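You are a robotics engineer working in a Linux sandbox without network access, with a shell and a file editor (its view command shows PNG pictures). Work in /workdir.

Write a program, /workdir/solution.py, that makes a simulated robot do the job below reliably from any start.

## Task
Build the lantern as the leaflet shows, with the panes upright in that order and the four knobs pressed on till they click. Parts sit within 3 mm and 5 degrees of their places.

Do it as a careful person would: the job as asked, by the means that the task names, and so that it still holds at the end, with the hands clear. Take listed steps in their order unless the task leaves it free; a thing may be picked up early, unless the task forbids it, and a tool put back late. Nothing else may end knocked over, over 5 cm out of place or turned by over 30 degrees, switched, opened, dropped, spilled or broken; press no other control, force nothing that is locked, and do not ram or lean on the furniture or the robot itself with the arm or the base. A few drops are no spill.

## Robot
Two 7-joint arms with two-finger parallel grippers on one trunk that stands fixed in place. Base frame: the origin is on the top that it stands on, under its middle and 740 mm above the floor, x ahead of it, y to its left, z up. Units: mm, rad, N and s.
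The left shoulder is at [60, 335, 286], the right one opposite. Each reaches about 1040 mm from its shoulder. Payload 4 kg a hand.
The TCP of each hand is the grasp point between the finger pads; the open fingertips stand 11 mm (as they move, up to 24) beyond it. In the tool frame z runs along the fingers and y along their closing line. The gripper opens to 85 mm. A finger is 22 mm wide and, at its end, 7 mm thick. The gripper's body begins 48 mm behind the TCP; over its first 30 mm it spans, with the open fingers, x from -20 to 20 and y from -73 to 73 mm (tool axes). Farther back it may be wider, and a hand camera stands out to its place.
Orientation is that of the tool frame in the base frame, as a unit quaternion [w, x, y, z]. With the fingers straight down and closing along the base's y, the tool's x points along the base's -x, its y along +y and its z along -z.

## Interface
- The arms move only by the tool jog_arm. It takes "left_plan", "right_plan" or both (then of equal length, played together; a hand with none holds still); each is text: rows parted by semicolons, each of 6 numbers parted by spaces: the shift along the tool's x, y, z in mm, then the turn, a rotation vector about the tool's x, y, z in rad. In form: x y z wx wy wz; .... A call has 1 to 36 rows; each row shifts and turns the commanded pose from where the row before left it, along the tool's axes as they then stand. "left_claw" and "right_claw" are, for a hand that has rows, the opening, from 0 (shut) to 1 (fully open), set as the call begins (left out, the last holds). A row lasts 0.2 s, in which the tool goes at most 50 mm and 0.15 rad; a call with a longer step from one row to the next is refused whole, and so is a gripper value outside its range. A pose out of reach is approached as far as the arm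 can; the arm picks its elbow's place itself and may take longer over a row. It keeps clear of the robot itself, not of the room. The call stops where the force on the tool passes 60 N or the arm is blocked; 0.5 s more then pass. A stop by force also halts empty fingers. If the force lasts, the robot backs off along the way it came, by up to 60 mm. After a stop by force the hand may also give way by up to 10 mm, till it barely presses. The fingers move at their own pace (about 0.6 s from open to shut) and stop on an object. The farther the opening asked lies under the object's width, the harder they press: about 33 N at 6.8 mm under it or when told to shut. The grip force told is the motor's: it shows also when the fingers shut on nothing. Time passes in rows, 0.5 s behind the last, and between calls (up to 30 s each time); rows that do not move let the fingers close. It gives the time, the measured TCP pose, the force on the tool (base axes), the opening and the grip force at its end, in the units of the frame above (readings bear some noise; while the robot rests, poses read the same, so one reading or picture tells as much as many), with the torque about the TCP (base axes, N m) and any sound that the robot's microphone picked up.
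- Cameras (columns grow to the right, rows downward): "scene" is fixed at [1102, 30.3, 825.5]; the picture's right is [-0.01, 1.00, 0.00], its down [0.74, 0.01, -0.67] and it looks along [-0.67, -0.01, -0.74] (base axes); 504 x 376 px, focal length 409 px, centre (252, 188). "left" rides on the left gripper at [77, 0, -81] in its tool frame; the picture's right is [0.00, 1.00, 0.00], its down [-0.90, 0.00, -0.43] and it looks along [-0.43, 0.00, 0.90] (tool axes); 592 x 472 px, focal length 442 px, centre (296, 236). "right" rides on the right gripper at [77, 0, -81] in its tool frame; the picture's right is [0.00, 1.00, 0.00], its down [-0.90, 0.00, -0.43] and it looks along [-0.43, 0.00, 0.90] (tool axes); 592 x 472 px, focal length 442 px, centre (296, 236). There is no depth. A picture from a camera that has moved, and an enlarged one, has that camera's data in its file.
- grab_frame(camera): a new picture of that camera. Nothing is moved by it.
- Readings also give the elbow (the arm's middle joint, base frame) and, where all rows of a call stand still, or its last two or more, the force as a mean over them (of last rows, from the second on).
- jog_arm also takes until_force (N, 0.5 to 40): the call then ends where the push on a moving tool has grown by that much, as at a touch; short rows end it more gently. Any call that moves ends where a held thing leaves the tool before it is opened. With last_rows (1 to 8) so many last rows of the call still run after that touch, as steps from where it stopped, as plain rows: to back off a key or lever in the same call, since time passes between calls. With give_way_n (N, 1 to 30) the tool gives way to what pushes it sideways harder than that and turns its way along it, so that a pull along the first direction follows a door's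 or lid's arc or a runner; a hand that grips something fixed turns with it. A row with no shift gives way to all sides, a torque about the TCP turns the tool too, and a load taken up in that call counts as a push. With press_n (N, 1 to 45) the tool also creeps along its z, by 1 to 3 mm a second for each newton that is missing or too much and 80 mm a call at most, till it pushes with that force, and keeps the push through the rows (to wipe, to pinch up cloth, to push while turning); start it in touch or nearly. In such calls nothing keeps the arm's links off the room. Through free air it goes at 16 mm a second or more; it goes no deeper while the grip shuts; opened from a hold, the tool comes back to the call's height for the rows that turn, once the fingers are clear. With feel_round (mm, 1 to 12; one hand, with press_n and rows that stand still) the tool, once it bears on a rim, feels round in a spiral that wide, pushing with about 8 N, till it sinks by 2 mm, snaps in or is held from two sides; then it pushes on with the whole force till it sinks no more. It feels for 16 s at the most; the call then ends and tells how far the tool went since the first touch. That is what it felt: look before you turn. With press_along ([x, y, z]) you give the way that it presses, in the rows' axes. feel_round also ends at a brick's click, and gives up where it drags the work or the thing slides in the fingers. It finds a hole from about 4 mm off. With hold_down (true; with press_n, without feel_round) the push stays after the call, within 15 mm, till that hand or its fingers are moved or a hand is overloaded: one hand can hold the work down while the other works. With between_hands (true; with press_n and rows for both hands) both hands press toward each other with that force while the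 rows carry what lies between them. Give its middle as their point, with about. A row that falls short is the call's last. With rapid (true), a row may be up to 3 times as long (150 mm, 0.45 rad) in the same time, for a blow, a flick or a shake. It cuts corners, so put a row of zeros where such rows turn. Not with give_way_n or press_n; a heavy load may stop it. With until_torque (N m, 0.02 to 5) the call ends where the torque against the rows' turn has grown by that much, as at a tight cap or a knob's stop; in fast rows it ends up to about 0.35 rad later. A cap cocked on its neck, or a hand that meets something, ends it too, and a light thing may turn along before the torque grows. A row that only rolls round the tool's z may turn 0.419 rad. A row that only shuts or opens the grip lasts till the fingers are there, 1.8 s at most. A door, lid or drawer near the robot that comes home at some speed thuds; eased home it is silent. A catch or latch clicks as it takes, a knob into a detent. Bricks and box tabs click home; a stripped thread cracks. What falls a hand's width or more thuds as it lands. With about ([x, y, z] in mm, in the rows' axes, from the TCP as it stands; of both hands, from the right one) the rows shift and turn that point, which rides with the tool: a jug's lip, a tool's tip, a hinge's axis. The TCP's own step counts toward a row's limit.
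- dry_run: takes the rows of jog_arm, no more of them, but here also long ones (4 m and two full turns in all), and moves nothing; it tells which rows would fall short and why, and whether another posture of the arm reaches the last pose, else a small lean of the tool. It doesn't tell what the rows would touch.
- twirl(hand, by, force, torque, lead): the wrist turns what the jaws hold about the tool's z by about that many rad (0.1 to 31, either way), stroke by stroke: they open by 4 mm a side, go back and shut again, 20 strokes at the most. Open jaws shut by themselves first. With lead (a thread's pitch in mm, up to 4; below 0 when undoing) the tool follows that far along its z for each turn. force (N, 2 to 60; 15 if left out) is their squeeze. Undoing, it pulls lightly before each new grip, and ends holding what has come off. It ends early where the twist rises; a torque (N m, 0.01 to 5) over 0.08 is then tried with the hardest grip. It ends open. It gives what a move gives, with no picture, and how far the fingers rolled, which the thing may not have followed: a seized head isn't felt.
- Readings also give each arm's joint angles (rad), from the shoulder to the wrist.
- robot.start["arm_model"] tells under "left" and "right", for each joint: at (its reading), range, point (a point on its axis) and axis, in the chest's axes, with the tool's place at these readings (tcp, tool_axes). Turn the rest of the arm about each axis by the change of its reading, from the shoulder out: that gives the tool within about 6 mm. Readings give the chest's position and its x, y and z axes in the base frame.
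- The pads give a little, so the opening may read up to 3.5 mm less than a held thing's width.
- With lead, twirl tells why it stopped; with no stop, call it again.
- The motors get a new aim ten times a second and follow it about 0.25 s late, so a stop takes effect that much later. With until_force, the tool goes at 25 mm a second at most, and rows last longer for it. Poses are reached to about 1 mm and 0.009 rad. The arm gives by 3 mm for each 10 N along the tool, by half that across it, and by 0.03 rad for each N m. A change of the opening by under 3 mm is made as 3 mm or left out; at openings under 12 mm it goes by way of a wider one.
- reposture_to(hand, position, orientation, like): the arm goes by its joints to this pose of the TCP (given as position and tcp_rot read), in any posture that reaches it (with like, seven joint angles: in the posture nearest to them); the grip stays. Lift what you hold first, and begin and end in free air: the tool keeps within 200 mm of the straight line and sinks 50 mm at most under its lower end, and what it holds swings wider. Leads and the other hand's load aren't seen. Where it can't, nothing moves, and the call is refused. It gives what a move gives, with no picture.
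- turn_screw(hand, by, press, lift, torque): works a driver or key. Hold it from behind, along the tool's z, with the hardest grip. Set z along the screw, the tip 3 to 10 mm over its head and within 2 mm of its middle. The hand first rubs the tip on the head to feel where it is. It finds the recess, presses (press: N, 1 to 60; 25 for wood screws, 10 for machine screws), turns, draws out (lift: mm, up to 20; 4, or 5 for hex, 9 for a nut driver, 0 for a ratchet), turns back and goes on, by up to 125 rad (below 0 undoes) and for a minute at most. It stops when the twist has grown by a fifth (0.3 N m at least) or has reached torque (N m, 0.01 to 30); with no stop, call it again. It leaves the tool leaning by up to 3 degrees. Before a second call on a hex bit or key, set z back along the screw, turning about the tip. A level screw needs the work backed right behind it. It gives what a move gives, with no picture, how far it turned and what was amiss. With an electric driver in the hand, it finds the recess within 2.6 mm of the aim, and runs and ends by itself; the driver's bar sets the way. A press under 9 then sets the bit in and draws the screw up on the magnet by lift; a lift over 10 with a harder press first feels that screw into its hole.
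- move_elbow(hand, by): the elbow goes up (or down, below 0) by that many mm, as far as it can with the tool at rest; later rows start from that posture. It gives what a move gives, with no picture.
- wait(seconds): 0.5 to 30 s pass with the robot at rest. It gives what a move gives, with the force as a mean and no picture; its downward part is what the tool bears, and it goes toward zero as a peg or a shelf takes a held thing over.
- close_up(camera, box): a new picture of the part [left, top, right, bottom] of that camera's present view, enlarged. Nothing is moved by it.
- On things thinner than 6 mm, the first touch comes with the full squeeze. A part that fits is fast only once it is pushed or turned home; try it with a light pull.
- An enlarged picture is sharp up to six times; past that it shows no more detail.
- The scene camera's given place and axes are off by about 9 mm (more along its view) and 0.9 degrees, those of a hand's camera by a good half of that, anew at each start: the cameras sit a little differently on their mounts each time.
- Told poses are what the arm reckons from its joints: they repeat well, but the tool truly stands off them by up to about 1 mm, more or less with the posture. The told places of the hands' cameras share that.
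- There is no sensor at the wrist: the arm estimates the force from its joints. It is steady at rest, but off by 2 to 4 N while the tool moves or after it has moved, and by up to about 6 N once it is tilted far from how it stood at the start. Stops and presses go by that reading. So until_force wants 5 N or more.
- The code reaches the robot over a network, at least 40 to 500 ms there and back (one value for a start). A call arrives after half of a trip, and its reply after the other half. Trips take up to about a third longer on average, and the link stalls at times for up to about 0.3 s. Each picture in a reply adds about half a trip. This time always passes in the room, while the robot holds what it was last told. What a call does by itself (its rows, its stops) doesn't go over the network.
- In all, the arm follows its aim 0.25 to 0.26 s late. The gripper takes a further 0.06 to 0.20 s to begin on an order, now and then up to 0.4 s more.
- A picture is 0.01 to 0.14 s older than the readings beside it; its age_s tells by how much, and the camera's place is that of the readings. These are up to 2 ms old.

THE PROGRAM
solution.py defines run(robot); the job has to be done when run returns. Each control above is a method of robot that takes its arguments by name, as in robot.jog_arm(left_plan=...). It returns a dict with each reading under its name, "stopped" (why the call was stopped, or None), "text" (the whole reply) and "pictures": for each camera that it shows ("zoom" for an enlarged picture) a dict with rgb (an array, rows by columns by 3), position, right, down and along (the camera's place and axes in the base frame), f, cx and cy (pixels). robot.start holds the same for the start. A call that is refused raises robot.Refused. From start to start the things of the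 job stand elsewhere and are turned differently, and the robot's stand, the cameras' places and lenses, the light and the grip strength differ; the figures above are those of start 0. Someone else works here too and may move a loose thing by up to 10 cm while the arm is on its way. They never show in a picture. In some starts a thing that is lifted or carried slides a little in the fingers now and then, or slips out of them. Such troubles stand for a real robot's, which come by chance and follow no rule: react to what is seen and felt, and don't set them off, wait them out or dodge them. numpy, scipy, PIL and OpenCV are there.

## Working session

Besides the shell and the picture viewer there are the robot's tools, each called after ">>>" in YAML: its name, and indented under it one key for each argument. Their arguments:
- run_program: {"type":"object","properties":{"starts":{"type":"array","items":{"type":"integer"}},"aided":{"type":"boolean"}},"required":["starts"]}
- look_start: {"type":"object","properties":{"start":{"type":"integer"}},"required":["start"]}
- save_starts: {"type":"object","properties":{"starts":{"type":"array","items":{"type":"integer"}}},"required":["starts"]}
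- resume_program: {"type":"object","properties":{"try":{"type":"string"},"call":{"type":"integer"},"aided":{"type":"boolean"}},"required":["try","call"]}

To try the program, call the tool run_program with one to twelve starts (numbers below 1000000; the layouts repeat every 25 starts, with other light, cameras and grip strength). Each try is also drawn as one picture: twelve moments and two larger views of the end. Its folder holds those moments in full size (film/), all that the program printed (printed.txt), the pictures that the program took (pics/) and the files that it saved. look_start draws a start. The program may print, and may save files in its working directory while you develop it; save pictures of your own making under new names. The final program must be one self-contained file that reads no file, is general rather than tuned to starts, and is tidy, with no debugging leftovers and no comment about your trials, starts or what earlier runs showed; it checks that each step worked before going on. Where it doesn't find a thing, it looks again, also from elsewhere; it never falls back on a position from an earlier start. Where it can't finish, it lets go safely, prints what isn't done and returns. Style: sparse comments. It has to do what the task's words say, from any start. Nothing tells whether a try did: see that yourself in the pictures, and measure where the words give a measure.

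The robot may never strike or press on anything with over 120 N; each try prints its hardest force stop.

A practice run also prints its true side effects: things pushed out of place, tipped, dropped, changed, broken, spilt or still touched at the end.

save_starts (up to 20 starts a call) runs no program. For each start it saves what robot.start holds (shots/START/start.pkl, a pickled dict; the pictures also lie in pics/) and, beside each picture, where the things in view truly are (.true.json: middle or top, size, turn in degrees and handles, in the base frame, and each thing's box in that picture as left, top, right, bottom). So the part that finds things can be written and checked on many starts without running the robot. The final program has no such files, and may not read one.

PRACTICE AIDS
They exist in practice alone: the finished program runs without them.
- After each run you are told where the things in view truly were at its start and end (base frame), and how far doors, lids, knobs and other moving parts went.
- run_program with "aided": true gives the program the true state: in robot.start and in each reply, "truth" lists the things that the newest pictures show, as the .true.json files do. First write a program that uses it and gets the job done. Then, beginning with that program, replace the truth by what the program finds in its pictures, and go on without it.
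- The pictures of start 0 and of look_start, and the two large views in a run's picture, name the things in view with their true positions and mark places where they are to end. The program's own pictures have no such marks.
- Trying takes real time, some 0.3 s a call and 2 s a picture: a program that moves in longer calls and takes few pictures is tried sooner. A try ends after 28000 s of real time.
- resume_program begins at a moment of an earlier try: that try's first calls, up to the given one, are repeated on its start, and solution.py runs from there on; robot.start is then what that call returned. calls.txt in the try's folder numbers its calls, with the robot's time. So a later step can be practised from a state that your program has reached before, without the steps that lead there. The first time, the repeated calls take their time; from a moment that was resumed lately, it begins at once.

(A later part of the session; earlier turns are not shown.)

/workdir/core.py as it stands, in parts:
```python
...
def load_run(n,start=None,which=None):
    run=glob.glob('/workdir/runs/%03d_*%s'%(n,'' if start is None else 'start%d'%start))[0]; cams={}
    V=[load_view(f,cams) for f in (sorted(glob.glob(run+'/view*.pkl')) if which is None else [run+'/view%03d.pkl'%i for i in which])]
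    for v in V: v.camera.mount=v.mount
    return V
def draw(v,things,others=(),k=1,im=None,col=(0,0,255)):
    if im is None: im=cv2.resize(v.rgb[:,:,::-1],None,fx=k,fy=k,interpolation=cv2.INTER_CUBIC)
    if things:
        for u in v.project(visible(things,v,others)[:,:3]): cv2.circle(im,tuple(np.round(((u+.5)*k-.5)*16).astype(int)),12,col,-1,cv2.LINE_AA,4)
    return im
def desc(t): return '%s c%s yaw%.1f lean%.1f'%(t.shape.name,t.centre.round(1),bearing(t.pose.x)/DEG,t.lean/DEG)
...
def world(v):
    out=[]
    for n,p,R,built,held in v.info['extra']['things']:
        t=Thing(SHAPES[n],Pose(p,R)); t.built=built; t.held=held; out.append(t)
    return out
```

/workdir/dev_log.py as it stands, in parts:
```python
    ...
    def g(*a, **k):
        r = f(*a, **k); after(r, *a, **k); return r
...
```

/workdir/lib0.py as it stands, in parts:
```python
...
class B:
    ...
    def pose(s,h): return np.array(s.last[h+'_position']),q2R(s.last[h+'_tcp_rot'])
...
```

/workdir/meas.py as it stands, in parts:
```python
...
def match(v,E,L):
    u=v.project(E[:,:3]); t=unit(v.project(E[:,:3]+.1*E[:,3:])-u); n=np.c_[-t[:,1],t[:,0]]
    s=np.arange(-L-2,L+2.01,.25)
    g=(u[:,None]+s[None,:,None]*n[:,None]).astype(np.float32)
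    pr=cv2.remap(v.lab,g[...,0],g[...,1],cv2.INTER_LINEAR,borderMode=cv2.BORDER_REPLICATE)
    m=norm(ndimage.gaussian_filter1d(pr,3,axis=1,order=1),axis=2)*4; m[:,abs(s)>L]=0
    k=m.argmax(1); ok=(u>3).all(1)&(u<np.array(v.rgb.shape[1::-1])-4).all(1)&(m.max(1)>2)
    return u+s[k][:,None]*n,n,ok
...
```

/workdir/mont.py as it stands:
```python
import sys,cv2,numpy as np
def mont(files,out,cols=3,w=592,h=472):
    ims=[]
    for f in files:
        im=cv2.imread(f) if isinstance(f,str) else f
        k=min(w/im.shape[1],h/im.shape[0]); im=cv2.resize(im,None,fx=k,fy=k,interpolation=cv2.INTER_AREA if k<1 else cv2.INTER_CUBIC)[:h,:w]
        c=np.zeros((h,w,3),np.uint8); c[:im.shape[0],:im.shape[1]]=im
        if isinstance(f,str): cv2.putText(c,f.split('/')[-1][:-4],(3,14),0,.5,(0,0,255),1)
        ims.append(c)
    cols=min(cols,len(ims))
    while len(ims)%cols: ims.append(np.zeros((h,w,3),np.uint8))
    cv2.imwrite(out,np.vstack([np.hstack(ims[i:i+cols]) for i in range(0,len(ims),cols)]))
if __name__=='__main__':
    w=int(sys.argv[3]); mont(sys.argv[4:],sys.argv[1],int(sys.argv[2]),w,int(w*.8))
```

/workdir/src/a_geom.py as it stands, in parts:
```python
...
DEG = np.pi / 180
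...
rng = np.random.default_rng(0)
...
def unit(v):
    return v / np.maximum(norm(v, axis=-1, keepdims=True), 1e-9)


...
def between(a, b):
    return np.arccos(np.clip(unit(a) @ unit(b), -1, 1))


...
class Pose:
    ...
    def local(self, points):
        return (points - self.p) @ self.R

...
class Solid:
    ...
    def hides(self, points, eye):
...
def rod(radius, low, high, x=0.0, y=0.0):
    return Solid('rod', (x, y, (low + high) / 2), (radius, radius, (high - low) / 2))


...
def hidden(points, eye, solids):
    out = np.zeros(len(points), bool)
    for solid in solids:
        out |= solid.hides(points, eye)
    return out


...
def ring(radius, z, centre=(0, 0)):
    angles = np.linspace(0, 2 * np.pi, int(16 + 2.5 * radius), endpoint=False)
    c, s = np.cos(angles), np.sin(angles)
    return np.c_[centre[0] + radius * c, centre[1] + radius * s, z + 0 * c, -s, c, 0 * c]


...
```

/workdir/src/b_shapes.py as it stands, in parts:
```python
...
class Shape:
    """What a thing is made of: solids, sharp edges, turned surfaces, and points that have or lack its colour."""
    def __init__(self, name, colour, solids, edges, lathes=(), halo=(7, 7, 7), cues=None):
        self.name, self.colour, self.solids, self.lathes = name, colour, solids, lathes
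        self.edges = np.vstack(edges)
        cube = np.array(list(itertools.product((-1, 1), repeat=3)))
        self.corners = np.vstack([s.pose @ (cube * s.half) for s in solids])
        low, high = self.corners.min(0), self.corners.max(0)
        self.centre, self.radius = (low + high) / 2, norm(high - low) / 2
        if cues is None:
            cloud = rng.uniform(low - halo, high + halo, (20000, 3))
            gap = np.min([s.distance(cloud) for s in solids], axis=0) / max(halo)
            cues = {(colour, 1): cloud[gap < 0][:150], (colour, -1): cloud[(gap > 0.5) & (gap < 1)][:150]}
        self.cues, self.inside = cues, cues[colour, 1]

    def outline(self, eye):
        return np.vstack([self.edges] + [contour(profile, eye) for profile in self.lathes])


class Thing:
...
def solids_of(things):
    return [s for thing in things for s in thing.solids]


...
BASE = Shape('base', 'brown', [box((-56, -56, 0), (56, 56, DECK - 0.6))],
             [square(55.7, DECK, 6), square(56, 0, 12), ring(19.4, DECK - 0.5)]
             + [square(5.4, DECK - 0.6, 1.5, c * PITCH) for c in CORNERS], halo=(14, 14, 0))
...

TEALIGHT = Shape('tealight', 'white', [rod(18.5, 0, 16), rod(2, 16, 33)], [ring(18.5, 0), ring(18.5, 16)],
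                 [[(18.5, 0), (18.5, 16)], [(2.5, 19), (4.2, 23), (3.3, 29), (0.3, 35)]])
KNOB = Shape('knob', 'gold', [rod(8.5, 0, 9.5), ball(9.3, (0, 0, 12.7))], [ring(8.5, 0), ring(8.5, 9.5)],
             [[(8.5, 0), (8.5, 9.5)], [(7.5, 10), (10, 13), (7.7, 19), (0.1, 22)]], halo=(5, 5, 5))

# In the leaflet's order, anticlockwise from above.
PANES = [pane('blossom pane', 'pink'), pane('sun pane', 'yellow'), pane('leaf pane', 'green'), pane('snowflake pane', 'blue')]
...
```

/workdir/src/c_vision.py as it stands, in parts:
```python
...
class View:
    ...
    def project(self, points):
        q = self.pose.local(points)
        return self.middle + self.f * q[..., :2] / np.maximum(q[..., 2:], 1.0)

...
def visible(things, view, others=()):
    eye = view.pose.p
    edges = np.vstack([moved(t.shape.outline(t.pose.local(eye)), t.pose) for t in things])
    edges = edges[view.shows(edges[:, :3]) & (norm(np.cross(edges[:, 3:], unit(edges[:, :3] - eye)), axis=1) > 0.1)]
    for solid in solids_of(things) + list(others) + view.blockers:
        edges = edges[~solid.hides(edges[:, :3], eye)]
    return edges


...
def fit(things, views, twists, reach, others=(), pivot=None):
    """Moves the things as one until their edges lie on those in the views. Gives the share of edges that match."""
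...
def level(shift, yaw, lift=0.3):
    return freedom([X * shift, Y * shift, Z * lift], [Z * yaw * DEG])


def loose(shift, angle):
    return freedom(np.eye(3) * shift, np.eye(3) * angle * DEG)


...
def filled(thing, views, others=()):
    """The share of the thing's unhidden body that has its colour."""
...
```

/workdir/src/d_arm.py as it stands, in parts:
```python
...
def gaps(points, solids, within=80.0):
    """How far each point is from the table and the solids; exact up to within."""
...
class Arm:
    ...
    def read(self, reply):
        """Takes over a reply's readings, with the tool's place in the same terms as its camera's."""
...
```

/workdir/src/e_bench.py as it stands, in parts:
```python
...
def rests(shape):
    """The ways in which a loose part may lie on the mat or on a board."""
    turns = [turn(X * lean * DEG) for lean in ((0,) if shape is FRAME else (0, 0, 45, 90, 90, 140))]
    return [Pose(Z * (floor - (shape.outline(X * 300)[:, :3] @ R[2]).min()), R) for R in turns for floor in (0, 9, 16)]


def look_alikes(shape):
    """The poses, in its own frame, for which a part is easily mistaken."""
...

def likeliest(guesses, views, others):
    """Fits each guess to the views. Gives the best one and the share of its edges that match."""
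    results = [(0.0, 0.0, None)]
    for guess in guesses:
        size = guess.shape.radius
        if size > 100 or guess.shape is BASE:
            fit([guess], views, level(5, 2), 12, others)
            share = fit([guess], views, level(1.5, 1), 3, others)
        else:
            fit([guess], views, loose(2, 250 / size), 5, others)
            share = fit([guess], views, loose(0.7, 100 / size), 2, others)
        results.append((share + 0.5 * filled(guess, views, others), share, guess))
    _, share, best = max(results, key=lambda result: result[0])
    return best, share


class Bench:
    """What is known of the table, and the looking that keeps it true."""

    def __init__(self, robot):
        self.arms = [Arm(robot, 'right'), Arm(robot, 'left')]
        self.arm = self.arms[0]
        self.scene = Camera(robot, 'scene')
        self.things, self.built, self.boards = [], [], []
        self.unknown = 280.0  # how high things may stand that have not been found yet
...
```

View /workdir/v/a.png

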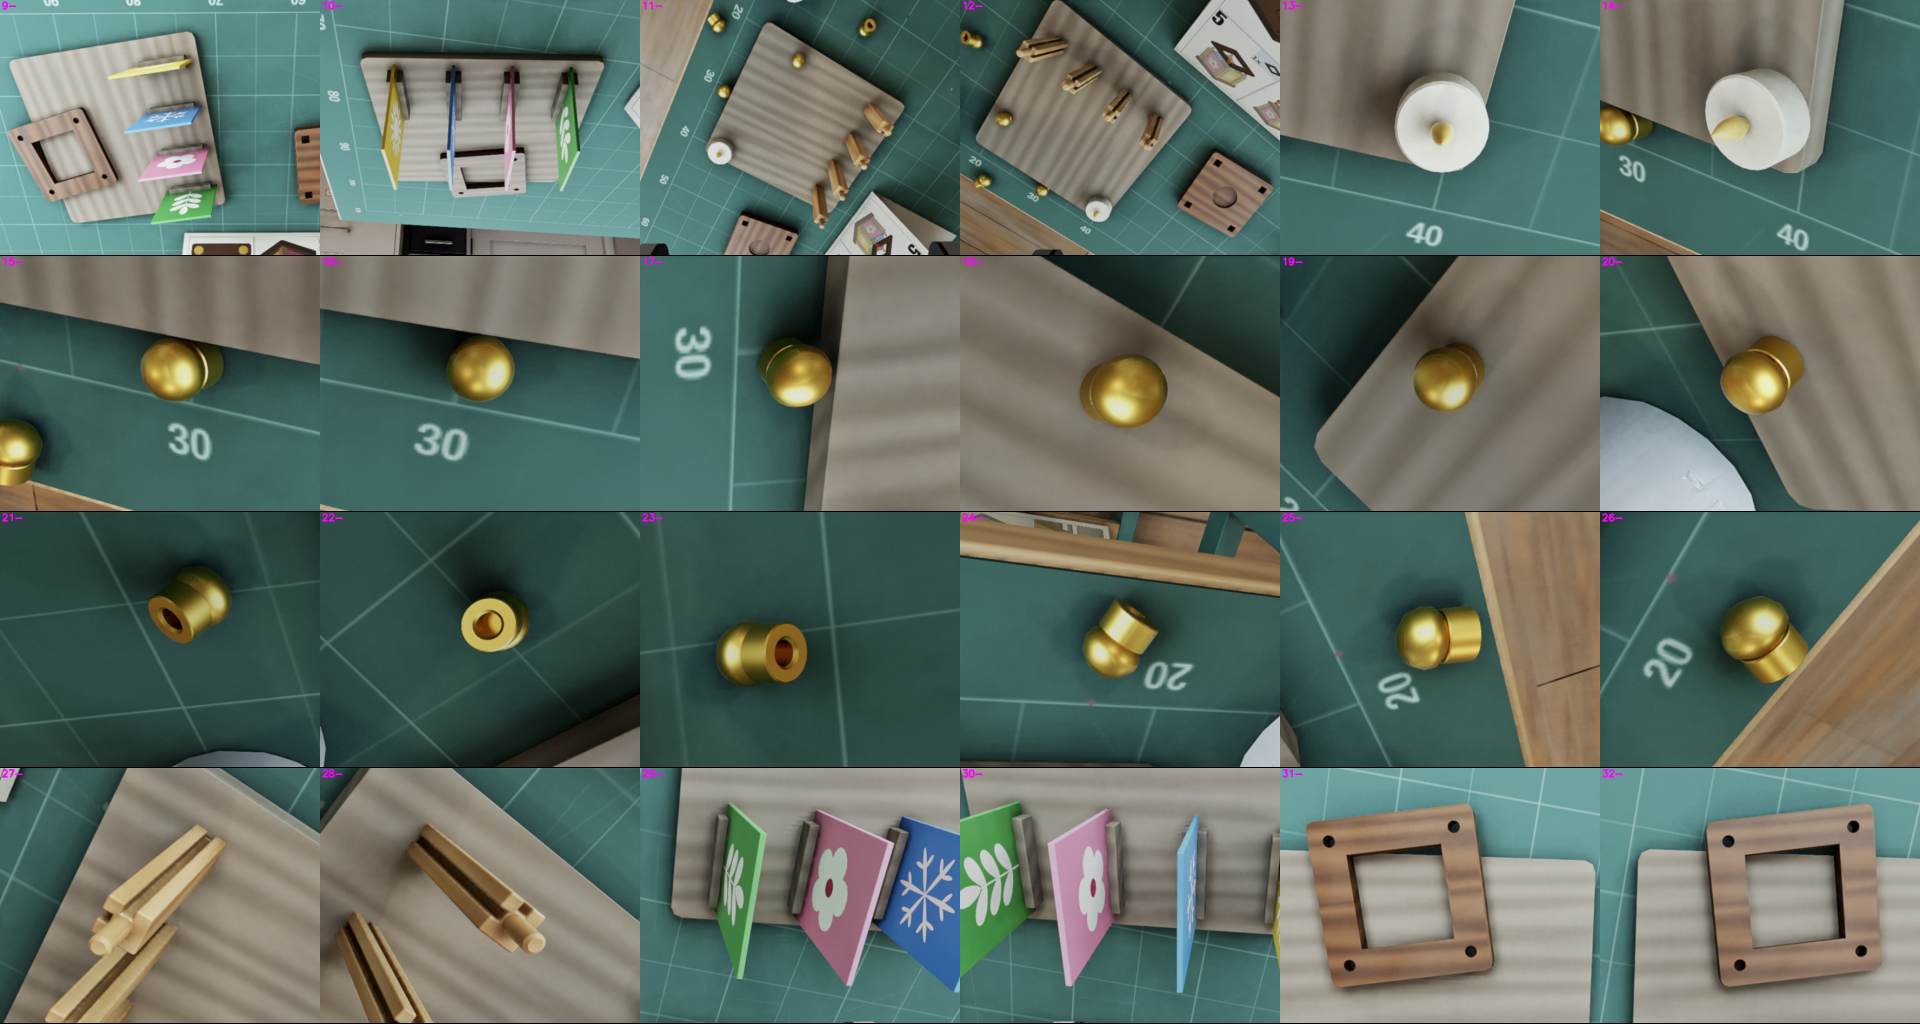

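```bash
cd /workdir && cat > t.py <<'E'
from core import *
def rect(v,pose,half=14,z0=-3,z1=25,k=22):
    eye=pose.local(v.pose.p); u=unit(np.cross(Z,eye))
    a,b=np.meshgrid(np.arange(-half,half,1/k),np.arange(z1,z0,-1/k))
    P=pose@(a[...,None]*u+b[...,None]*Z); g=v.project(P).astype(np.float32)
    im=cv2.remap(v.rgb[:,:,::-1].copy(),g,None,cv2.INTER_CUBIC); im=(255*(im/255.)**.7).astype(np.uint8)
    for x in range(-half,half):
        for z in range(z0,z1):
            cv2.circle(im,((x+half)*k,(z1-z)*k),2 if x%5==0 and z%5==0 else 0,(0,0,255),-1)
    print(between(eye,Z)/DEG)
    return im
V=load_run(13,24); W=world(V[27])
K=[t for t in W if t.shape is KNOB]
T=Thing(TEALIGHT,Pose((342.8,-306.8,16)))
fit([T],V[13:15],level(1,0,1),3)
mont([rect(V[25],K[3].pose),rect(V[24],K[3].pose),rect(V[26],K[3].pose),rect(V[14],T.pose,14,10,38),draw(V[22],[K[2]],k=4)[550:1150,950:1650],draw(V[23],[K[2]],k=3)[550:1050,450:1000]],'v/a.png',3,616,616)
E
python3 t.py
```

```text
61.48517513560817
93.91664809715336
53.74659421896679
39.303475847189915
```

View /workdir/v/a.png

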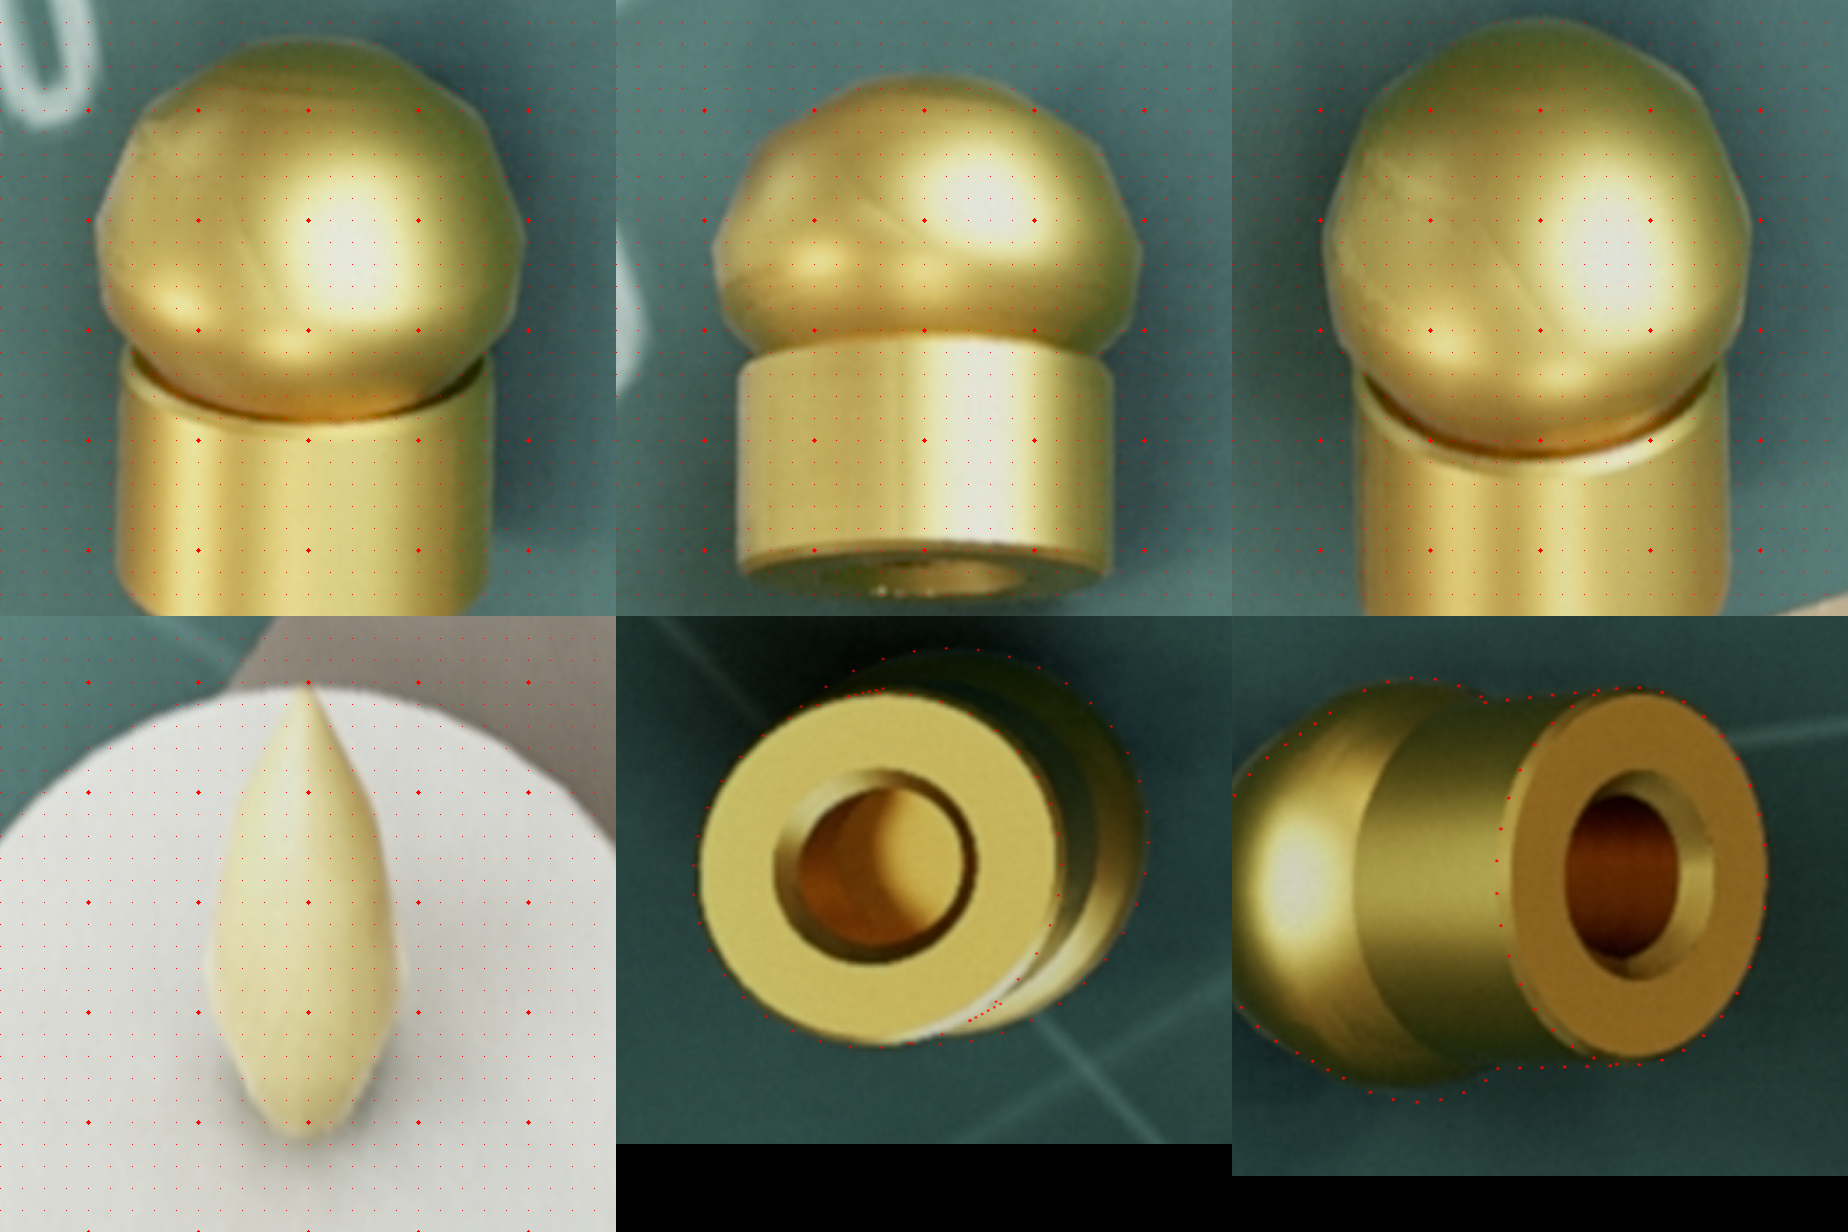

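```bash
cd /workdir && python3 - <<'E'
s=open('src/b_shapes.py').read()
a=s.index("TEALIGHT = Shape"); b=s.index("# In the leaflet's order")
s=s[:a]+'''TEALIGHT = Shape('tealight', 'white', [rod(18.3, 0.2, 15.8), rod(3, 16, 30)], [ring(18.3, 0.2), ring(18.3, 15.8)],
                 [[(18.5, 0), (18.5, 16)], [(1.8, 17), (4.4, 22), (3.2, 29), (0.1, 35)]])

KNOB = Shape('knob', 'gold', [rod(8.2, 0, 8.9), rod(9.2, 11.3, 15), rod(7.7, 10, 18.9), rod(4, 18, 21.4)],
             [ring(8.25, 0.1), ring(4.6, 0), ring(8.2, 9.1)],
             [[(8.5, 0.5), (8.5, 8.7)], [(7.9, 9.4), (9.2, 11.3), (9.7, 14.1), (7.9, 18.9), (4.1, 21.5), (0.1, 22)]], halo=(5, 5, 5))

'''+s[b:]
open('src/b_shapes.py','w').write(s)
s=open('src/e_bench.py').read()
s=s.replace("""        results.append((share + 0.5 * filled(guess, views, others), share, guess))""","""        sunk = max(0, -gaps(guess.pose @ guess.shape.hull, others).min() - 3)
        results.append((share + 0.5 * filled(guess, views, others) - 0.04 * sunk, share, guess))""")
s=s.replace("(shape.outline(X * 300)[:, :3] @ R[2])","(shape.hull @ R[2])")
open('src/e_bench.py','w').write(s)
s=open('src/b_shapes.py').read()
s=s.replace("""        self.edges = np.vstack(edges)
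""","""        self.edges = np.vstack(edges)
        self.hull = np.vstack([self.edges] + [ring(r, z)[::3] for profile in lathes for r, z in profile])[:, :3]
""")
open('src/b_shapes.py','w').write(s)
E
cat > t.py <<'E'
from core import *
import time
V=load_run(13,24); W=world(V[27])
K=[t for t in W if t.shape is KNOB]; ims=[]
for k,i in zip(K,(15,18,21,24)):
    O=solids_of([t for t in W if t is not k and t.shape is not TEALIGHT]); t0=time.time()
    G=[Thing(KNOB,k.pose@c) for c in look_alikes(KNOB)]
    b,sh=likeliest(G,V[i:i+3],O); print(desc(b),sh,time.time()-t0, sum(between(g.pose.z,b.pose.z)<.1 for g in G))
    for _ in range(2): b,sh=likeliest([b],V[i:i+3],O); print('    ',desc(b),b.pose.p,sh)
    ims+=[draw(v,[b],O,k=2) for v in V[i:i+3]]
    ims[-3:]=[im[max(0,int(u[1])-200):int(u[1])+200,max(0,int(u[0])-200):int(u[0])+200] for im,u in zip(ims[-3:],[2*v.project(b.centre) for v in V[i:i+3]])]
T=Thing(TEALIGHT,Pose((342.8,-306.8,16))); O=solids_of([t for t in W if t.shape is not TEALIGHT])
b,sh=likeliest([Thing(TEALIGHT,T.pose@c) for c in look_alikes(TEALIGHT)],V[13:15],O); print(desc(b),sh)
mont(ims,'v/a.png',6,320,320)
E
python3 t.py
```

```text
knob c[ 256.8 -341.9   11.2] yaw50.0 lean3.3 0.7522918581962585 2.7454240322113037 1
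     knob c[ 256.8 -341.9   11.2] yaw50.0 lean3.2 [ 256.76 -342.51    0.5 ] 0.7550066709518433
     knob c[ 256.8 -341.9   11.2] yaw50.0 lean3.3 [ 256.78 -342.52    0.5 ] 0.7518265247344971
knob c[ 163.4 -267.    27.5] yaw21.8 lean1.4 0.8007520437240601 2.6591477394104004 1
     knob c[ 163.4 -267.    27.5] yaw21.8 lean1.4 [ 163.56 -266.79   16.79] 0.8006625771522522
     knob c[ 163.4 -267.    27.5] yaw21.8 lean1.4 [ 163.56 -266.79   16.79] 0.8008279800415039
knob c[  81.2 -204.8   11.5] yaw50.7 lean150.9 0.7023798823356628 2.581333875656128 1
     knob c[  81.2 -204.8   11.5] yaw50.7 lean150.9 [  76.04 -204.32   20.88] 0.7021519541740417
     knob c[  81.2 -204.8   11.5] yaw50.7 lean150.9 [  76.04 -204.32   20.88] 0.7022316455841064
knob c[ 178.4 -388.5    9.1] yaw-25.1 lean84.2 0.711579442024231 2.4947664737701416 1
     knob c[ 178.4 -388.5    9.1] yaw-25.1 lean84.2 [ 173.82 -398.1     8.  ] 0.7116096019744873
     knob c[ 178.4 -388.5    9.1] yaw-25.1 lean84.2 [ 173.82 -398.1     8.  ] 0.7116782069206238
tealight c[ 343.2 -306.6   32.8] yaw-0.0 lean1.6 0.6137105822563171
```

View /workdir/v/a.png

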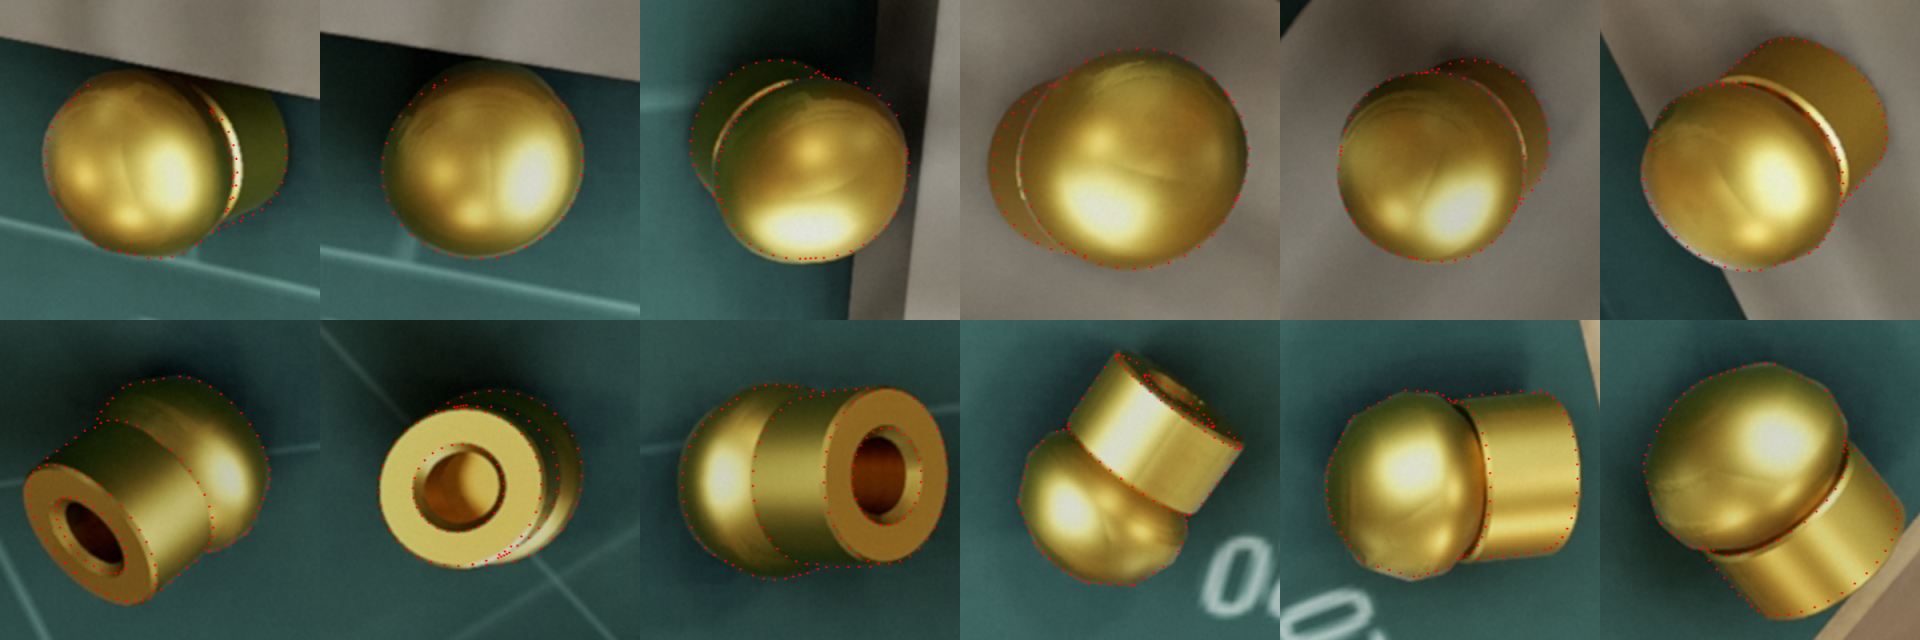

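```bash
cd /workdir && python3 - <<'E'
s=open('src/e_bench.py').read()
a=s.index('def likeliest'); b=s.index('class Bench')
s=s[:a]+'''def likeliest(guesses, views, others):
    """Fits each guess to the views, the better ones again. Gives the best and the share of its edges that match."""
    def improve(guess, scale):
        size = guess.shape.radius
        standing_flat = size > 100 or guess.shape is BASE
        twists, reach = (level(5, 2, 1), 12) if standing_flat else (loose(2, 220 / size), 5)
        share = fit([guess], views, twists * scale, reach * scale, others)
        sunk = max(0, -gaps(guess.pose @ guess.shape.hull, others).min() - 3)
        return share + 0.5 * filled(guess, views, others) - 0.04 * sunk, share, guess

    if not guesses:
        return None, 0.0
    for scale, keep in ((1, 8), (0.7, 4), (0.45, 2), (0.3, 1)):
        results = sorted((improve(guess, scale) for guess in guesses), key=lambda result: -result[0])[:keep]
        guesses = [guess for _, _, guess in results]
    return guesses[0], results[0][1]


'''+s[b:]
open('src/e_bench.py','w').write(s)
s=open('src/c_vision.py').read()
s=s.replace("""    for solid in solids_of(things) + list(others) + view.blockers:
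        edges = edges[~solid.hides(edges[:, :3], eye)]
    return edges""","""    return edges[~hidden(edges[:, :3], eye, solids_of(things) + list(others) + view.blockers)]""")
open('src/c_vision.py','w').write(s)
s=open('src/a_geom.py').read()
s=s.replace("""    for solid in solids:
        out |= solid.hides(points, eye)
    return out""","""    rays = unit(points - eye)
    for solid in solids:
        away = solid.pose.p - eye
        near = ~out & (away @ away - (rays @ away) ** 2 < solid.half @ solid.half)
        if near.any():
            out[near] = solid.hides(points[near], eye)
    return out""")
open('src/a_geom.py','w').write(s)
E
cat > t.py <<'E'
from core import *
import time
V=load_run(13,24); W=world(V[27])
K=[t for t in W if t.shape is KNOB]; ims=[]
for k,i in zip(K,(15,18,21,24)):
    O=solids_of([t for t in W if t is not k and t.shape is not TEALIGHT]); t0=time.time(); o=[]
    for n in range(10):
        R=Rotation.random().as_matrix(); p=Pose(k.centre+rng.normal(0,1.5,3)-R@KNOB.centre,R)
        G=[Thing(KNOB,p@c) for c in look_alikes(KNOB)]
        b,sh=likeliest(G,V[i:i+3],O); o.append('%.0f/%.2f/%d'%(between(b.pose.z,k.pose.z)/DEG,sh,sum(between(g.pose.z,b.pose.z)<.15 for g in G)))
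    print(*o,(time.time()-t0)/10)
E
python3 t.py
```

```text
3/0.75/2 2/0.75/1 2/0.75/1 2/0.75/1 2/0.75/1 2/0.75/1 3/0.75/2 2/0.75/1 2/0.75/1 4/0.75/1 1.2073539257049561
0/0.80/1 0/0.80/2 0/0.80/2 1/0.80/2 0/0.80/2 0/0.80/2 0/0.80/2 1/0.80/2 0/0.80/2 0/0.80/2 1.3198582410812378
1/0.70/2 1/0.71/2 1/0.71/2 1/0.71/3 1/0.71/2 1/0.70/2 1/0.71/2 1/0.70/2 1/0.70/1 1/0.70/4 1.3641424655914307
3/0.71/2 8/0.70/1 3/0.71/2 3/0.71/3 3/0.71/4 3/0.72/3 3/0.71/2 3/0.71/2 3/0.71/2 8/0.70/3 1.3592463731765747
```

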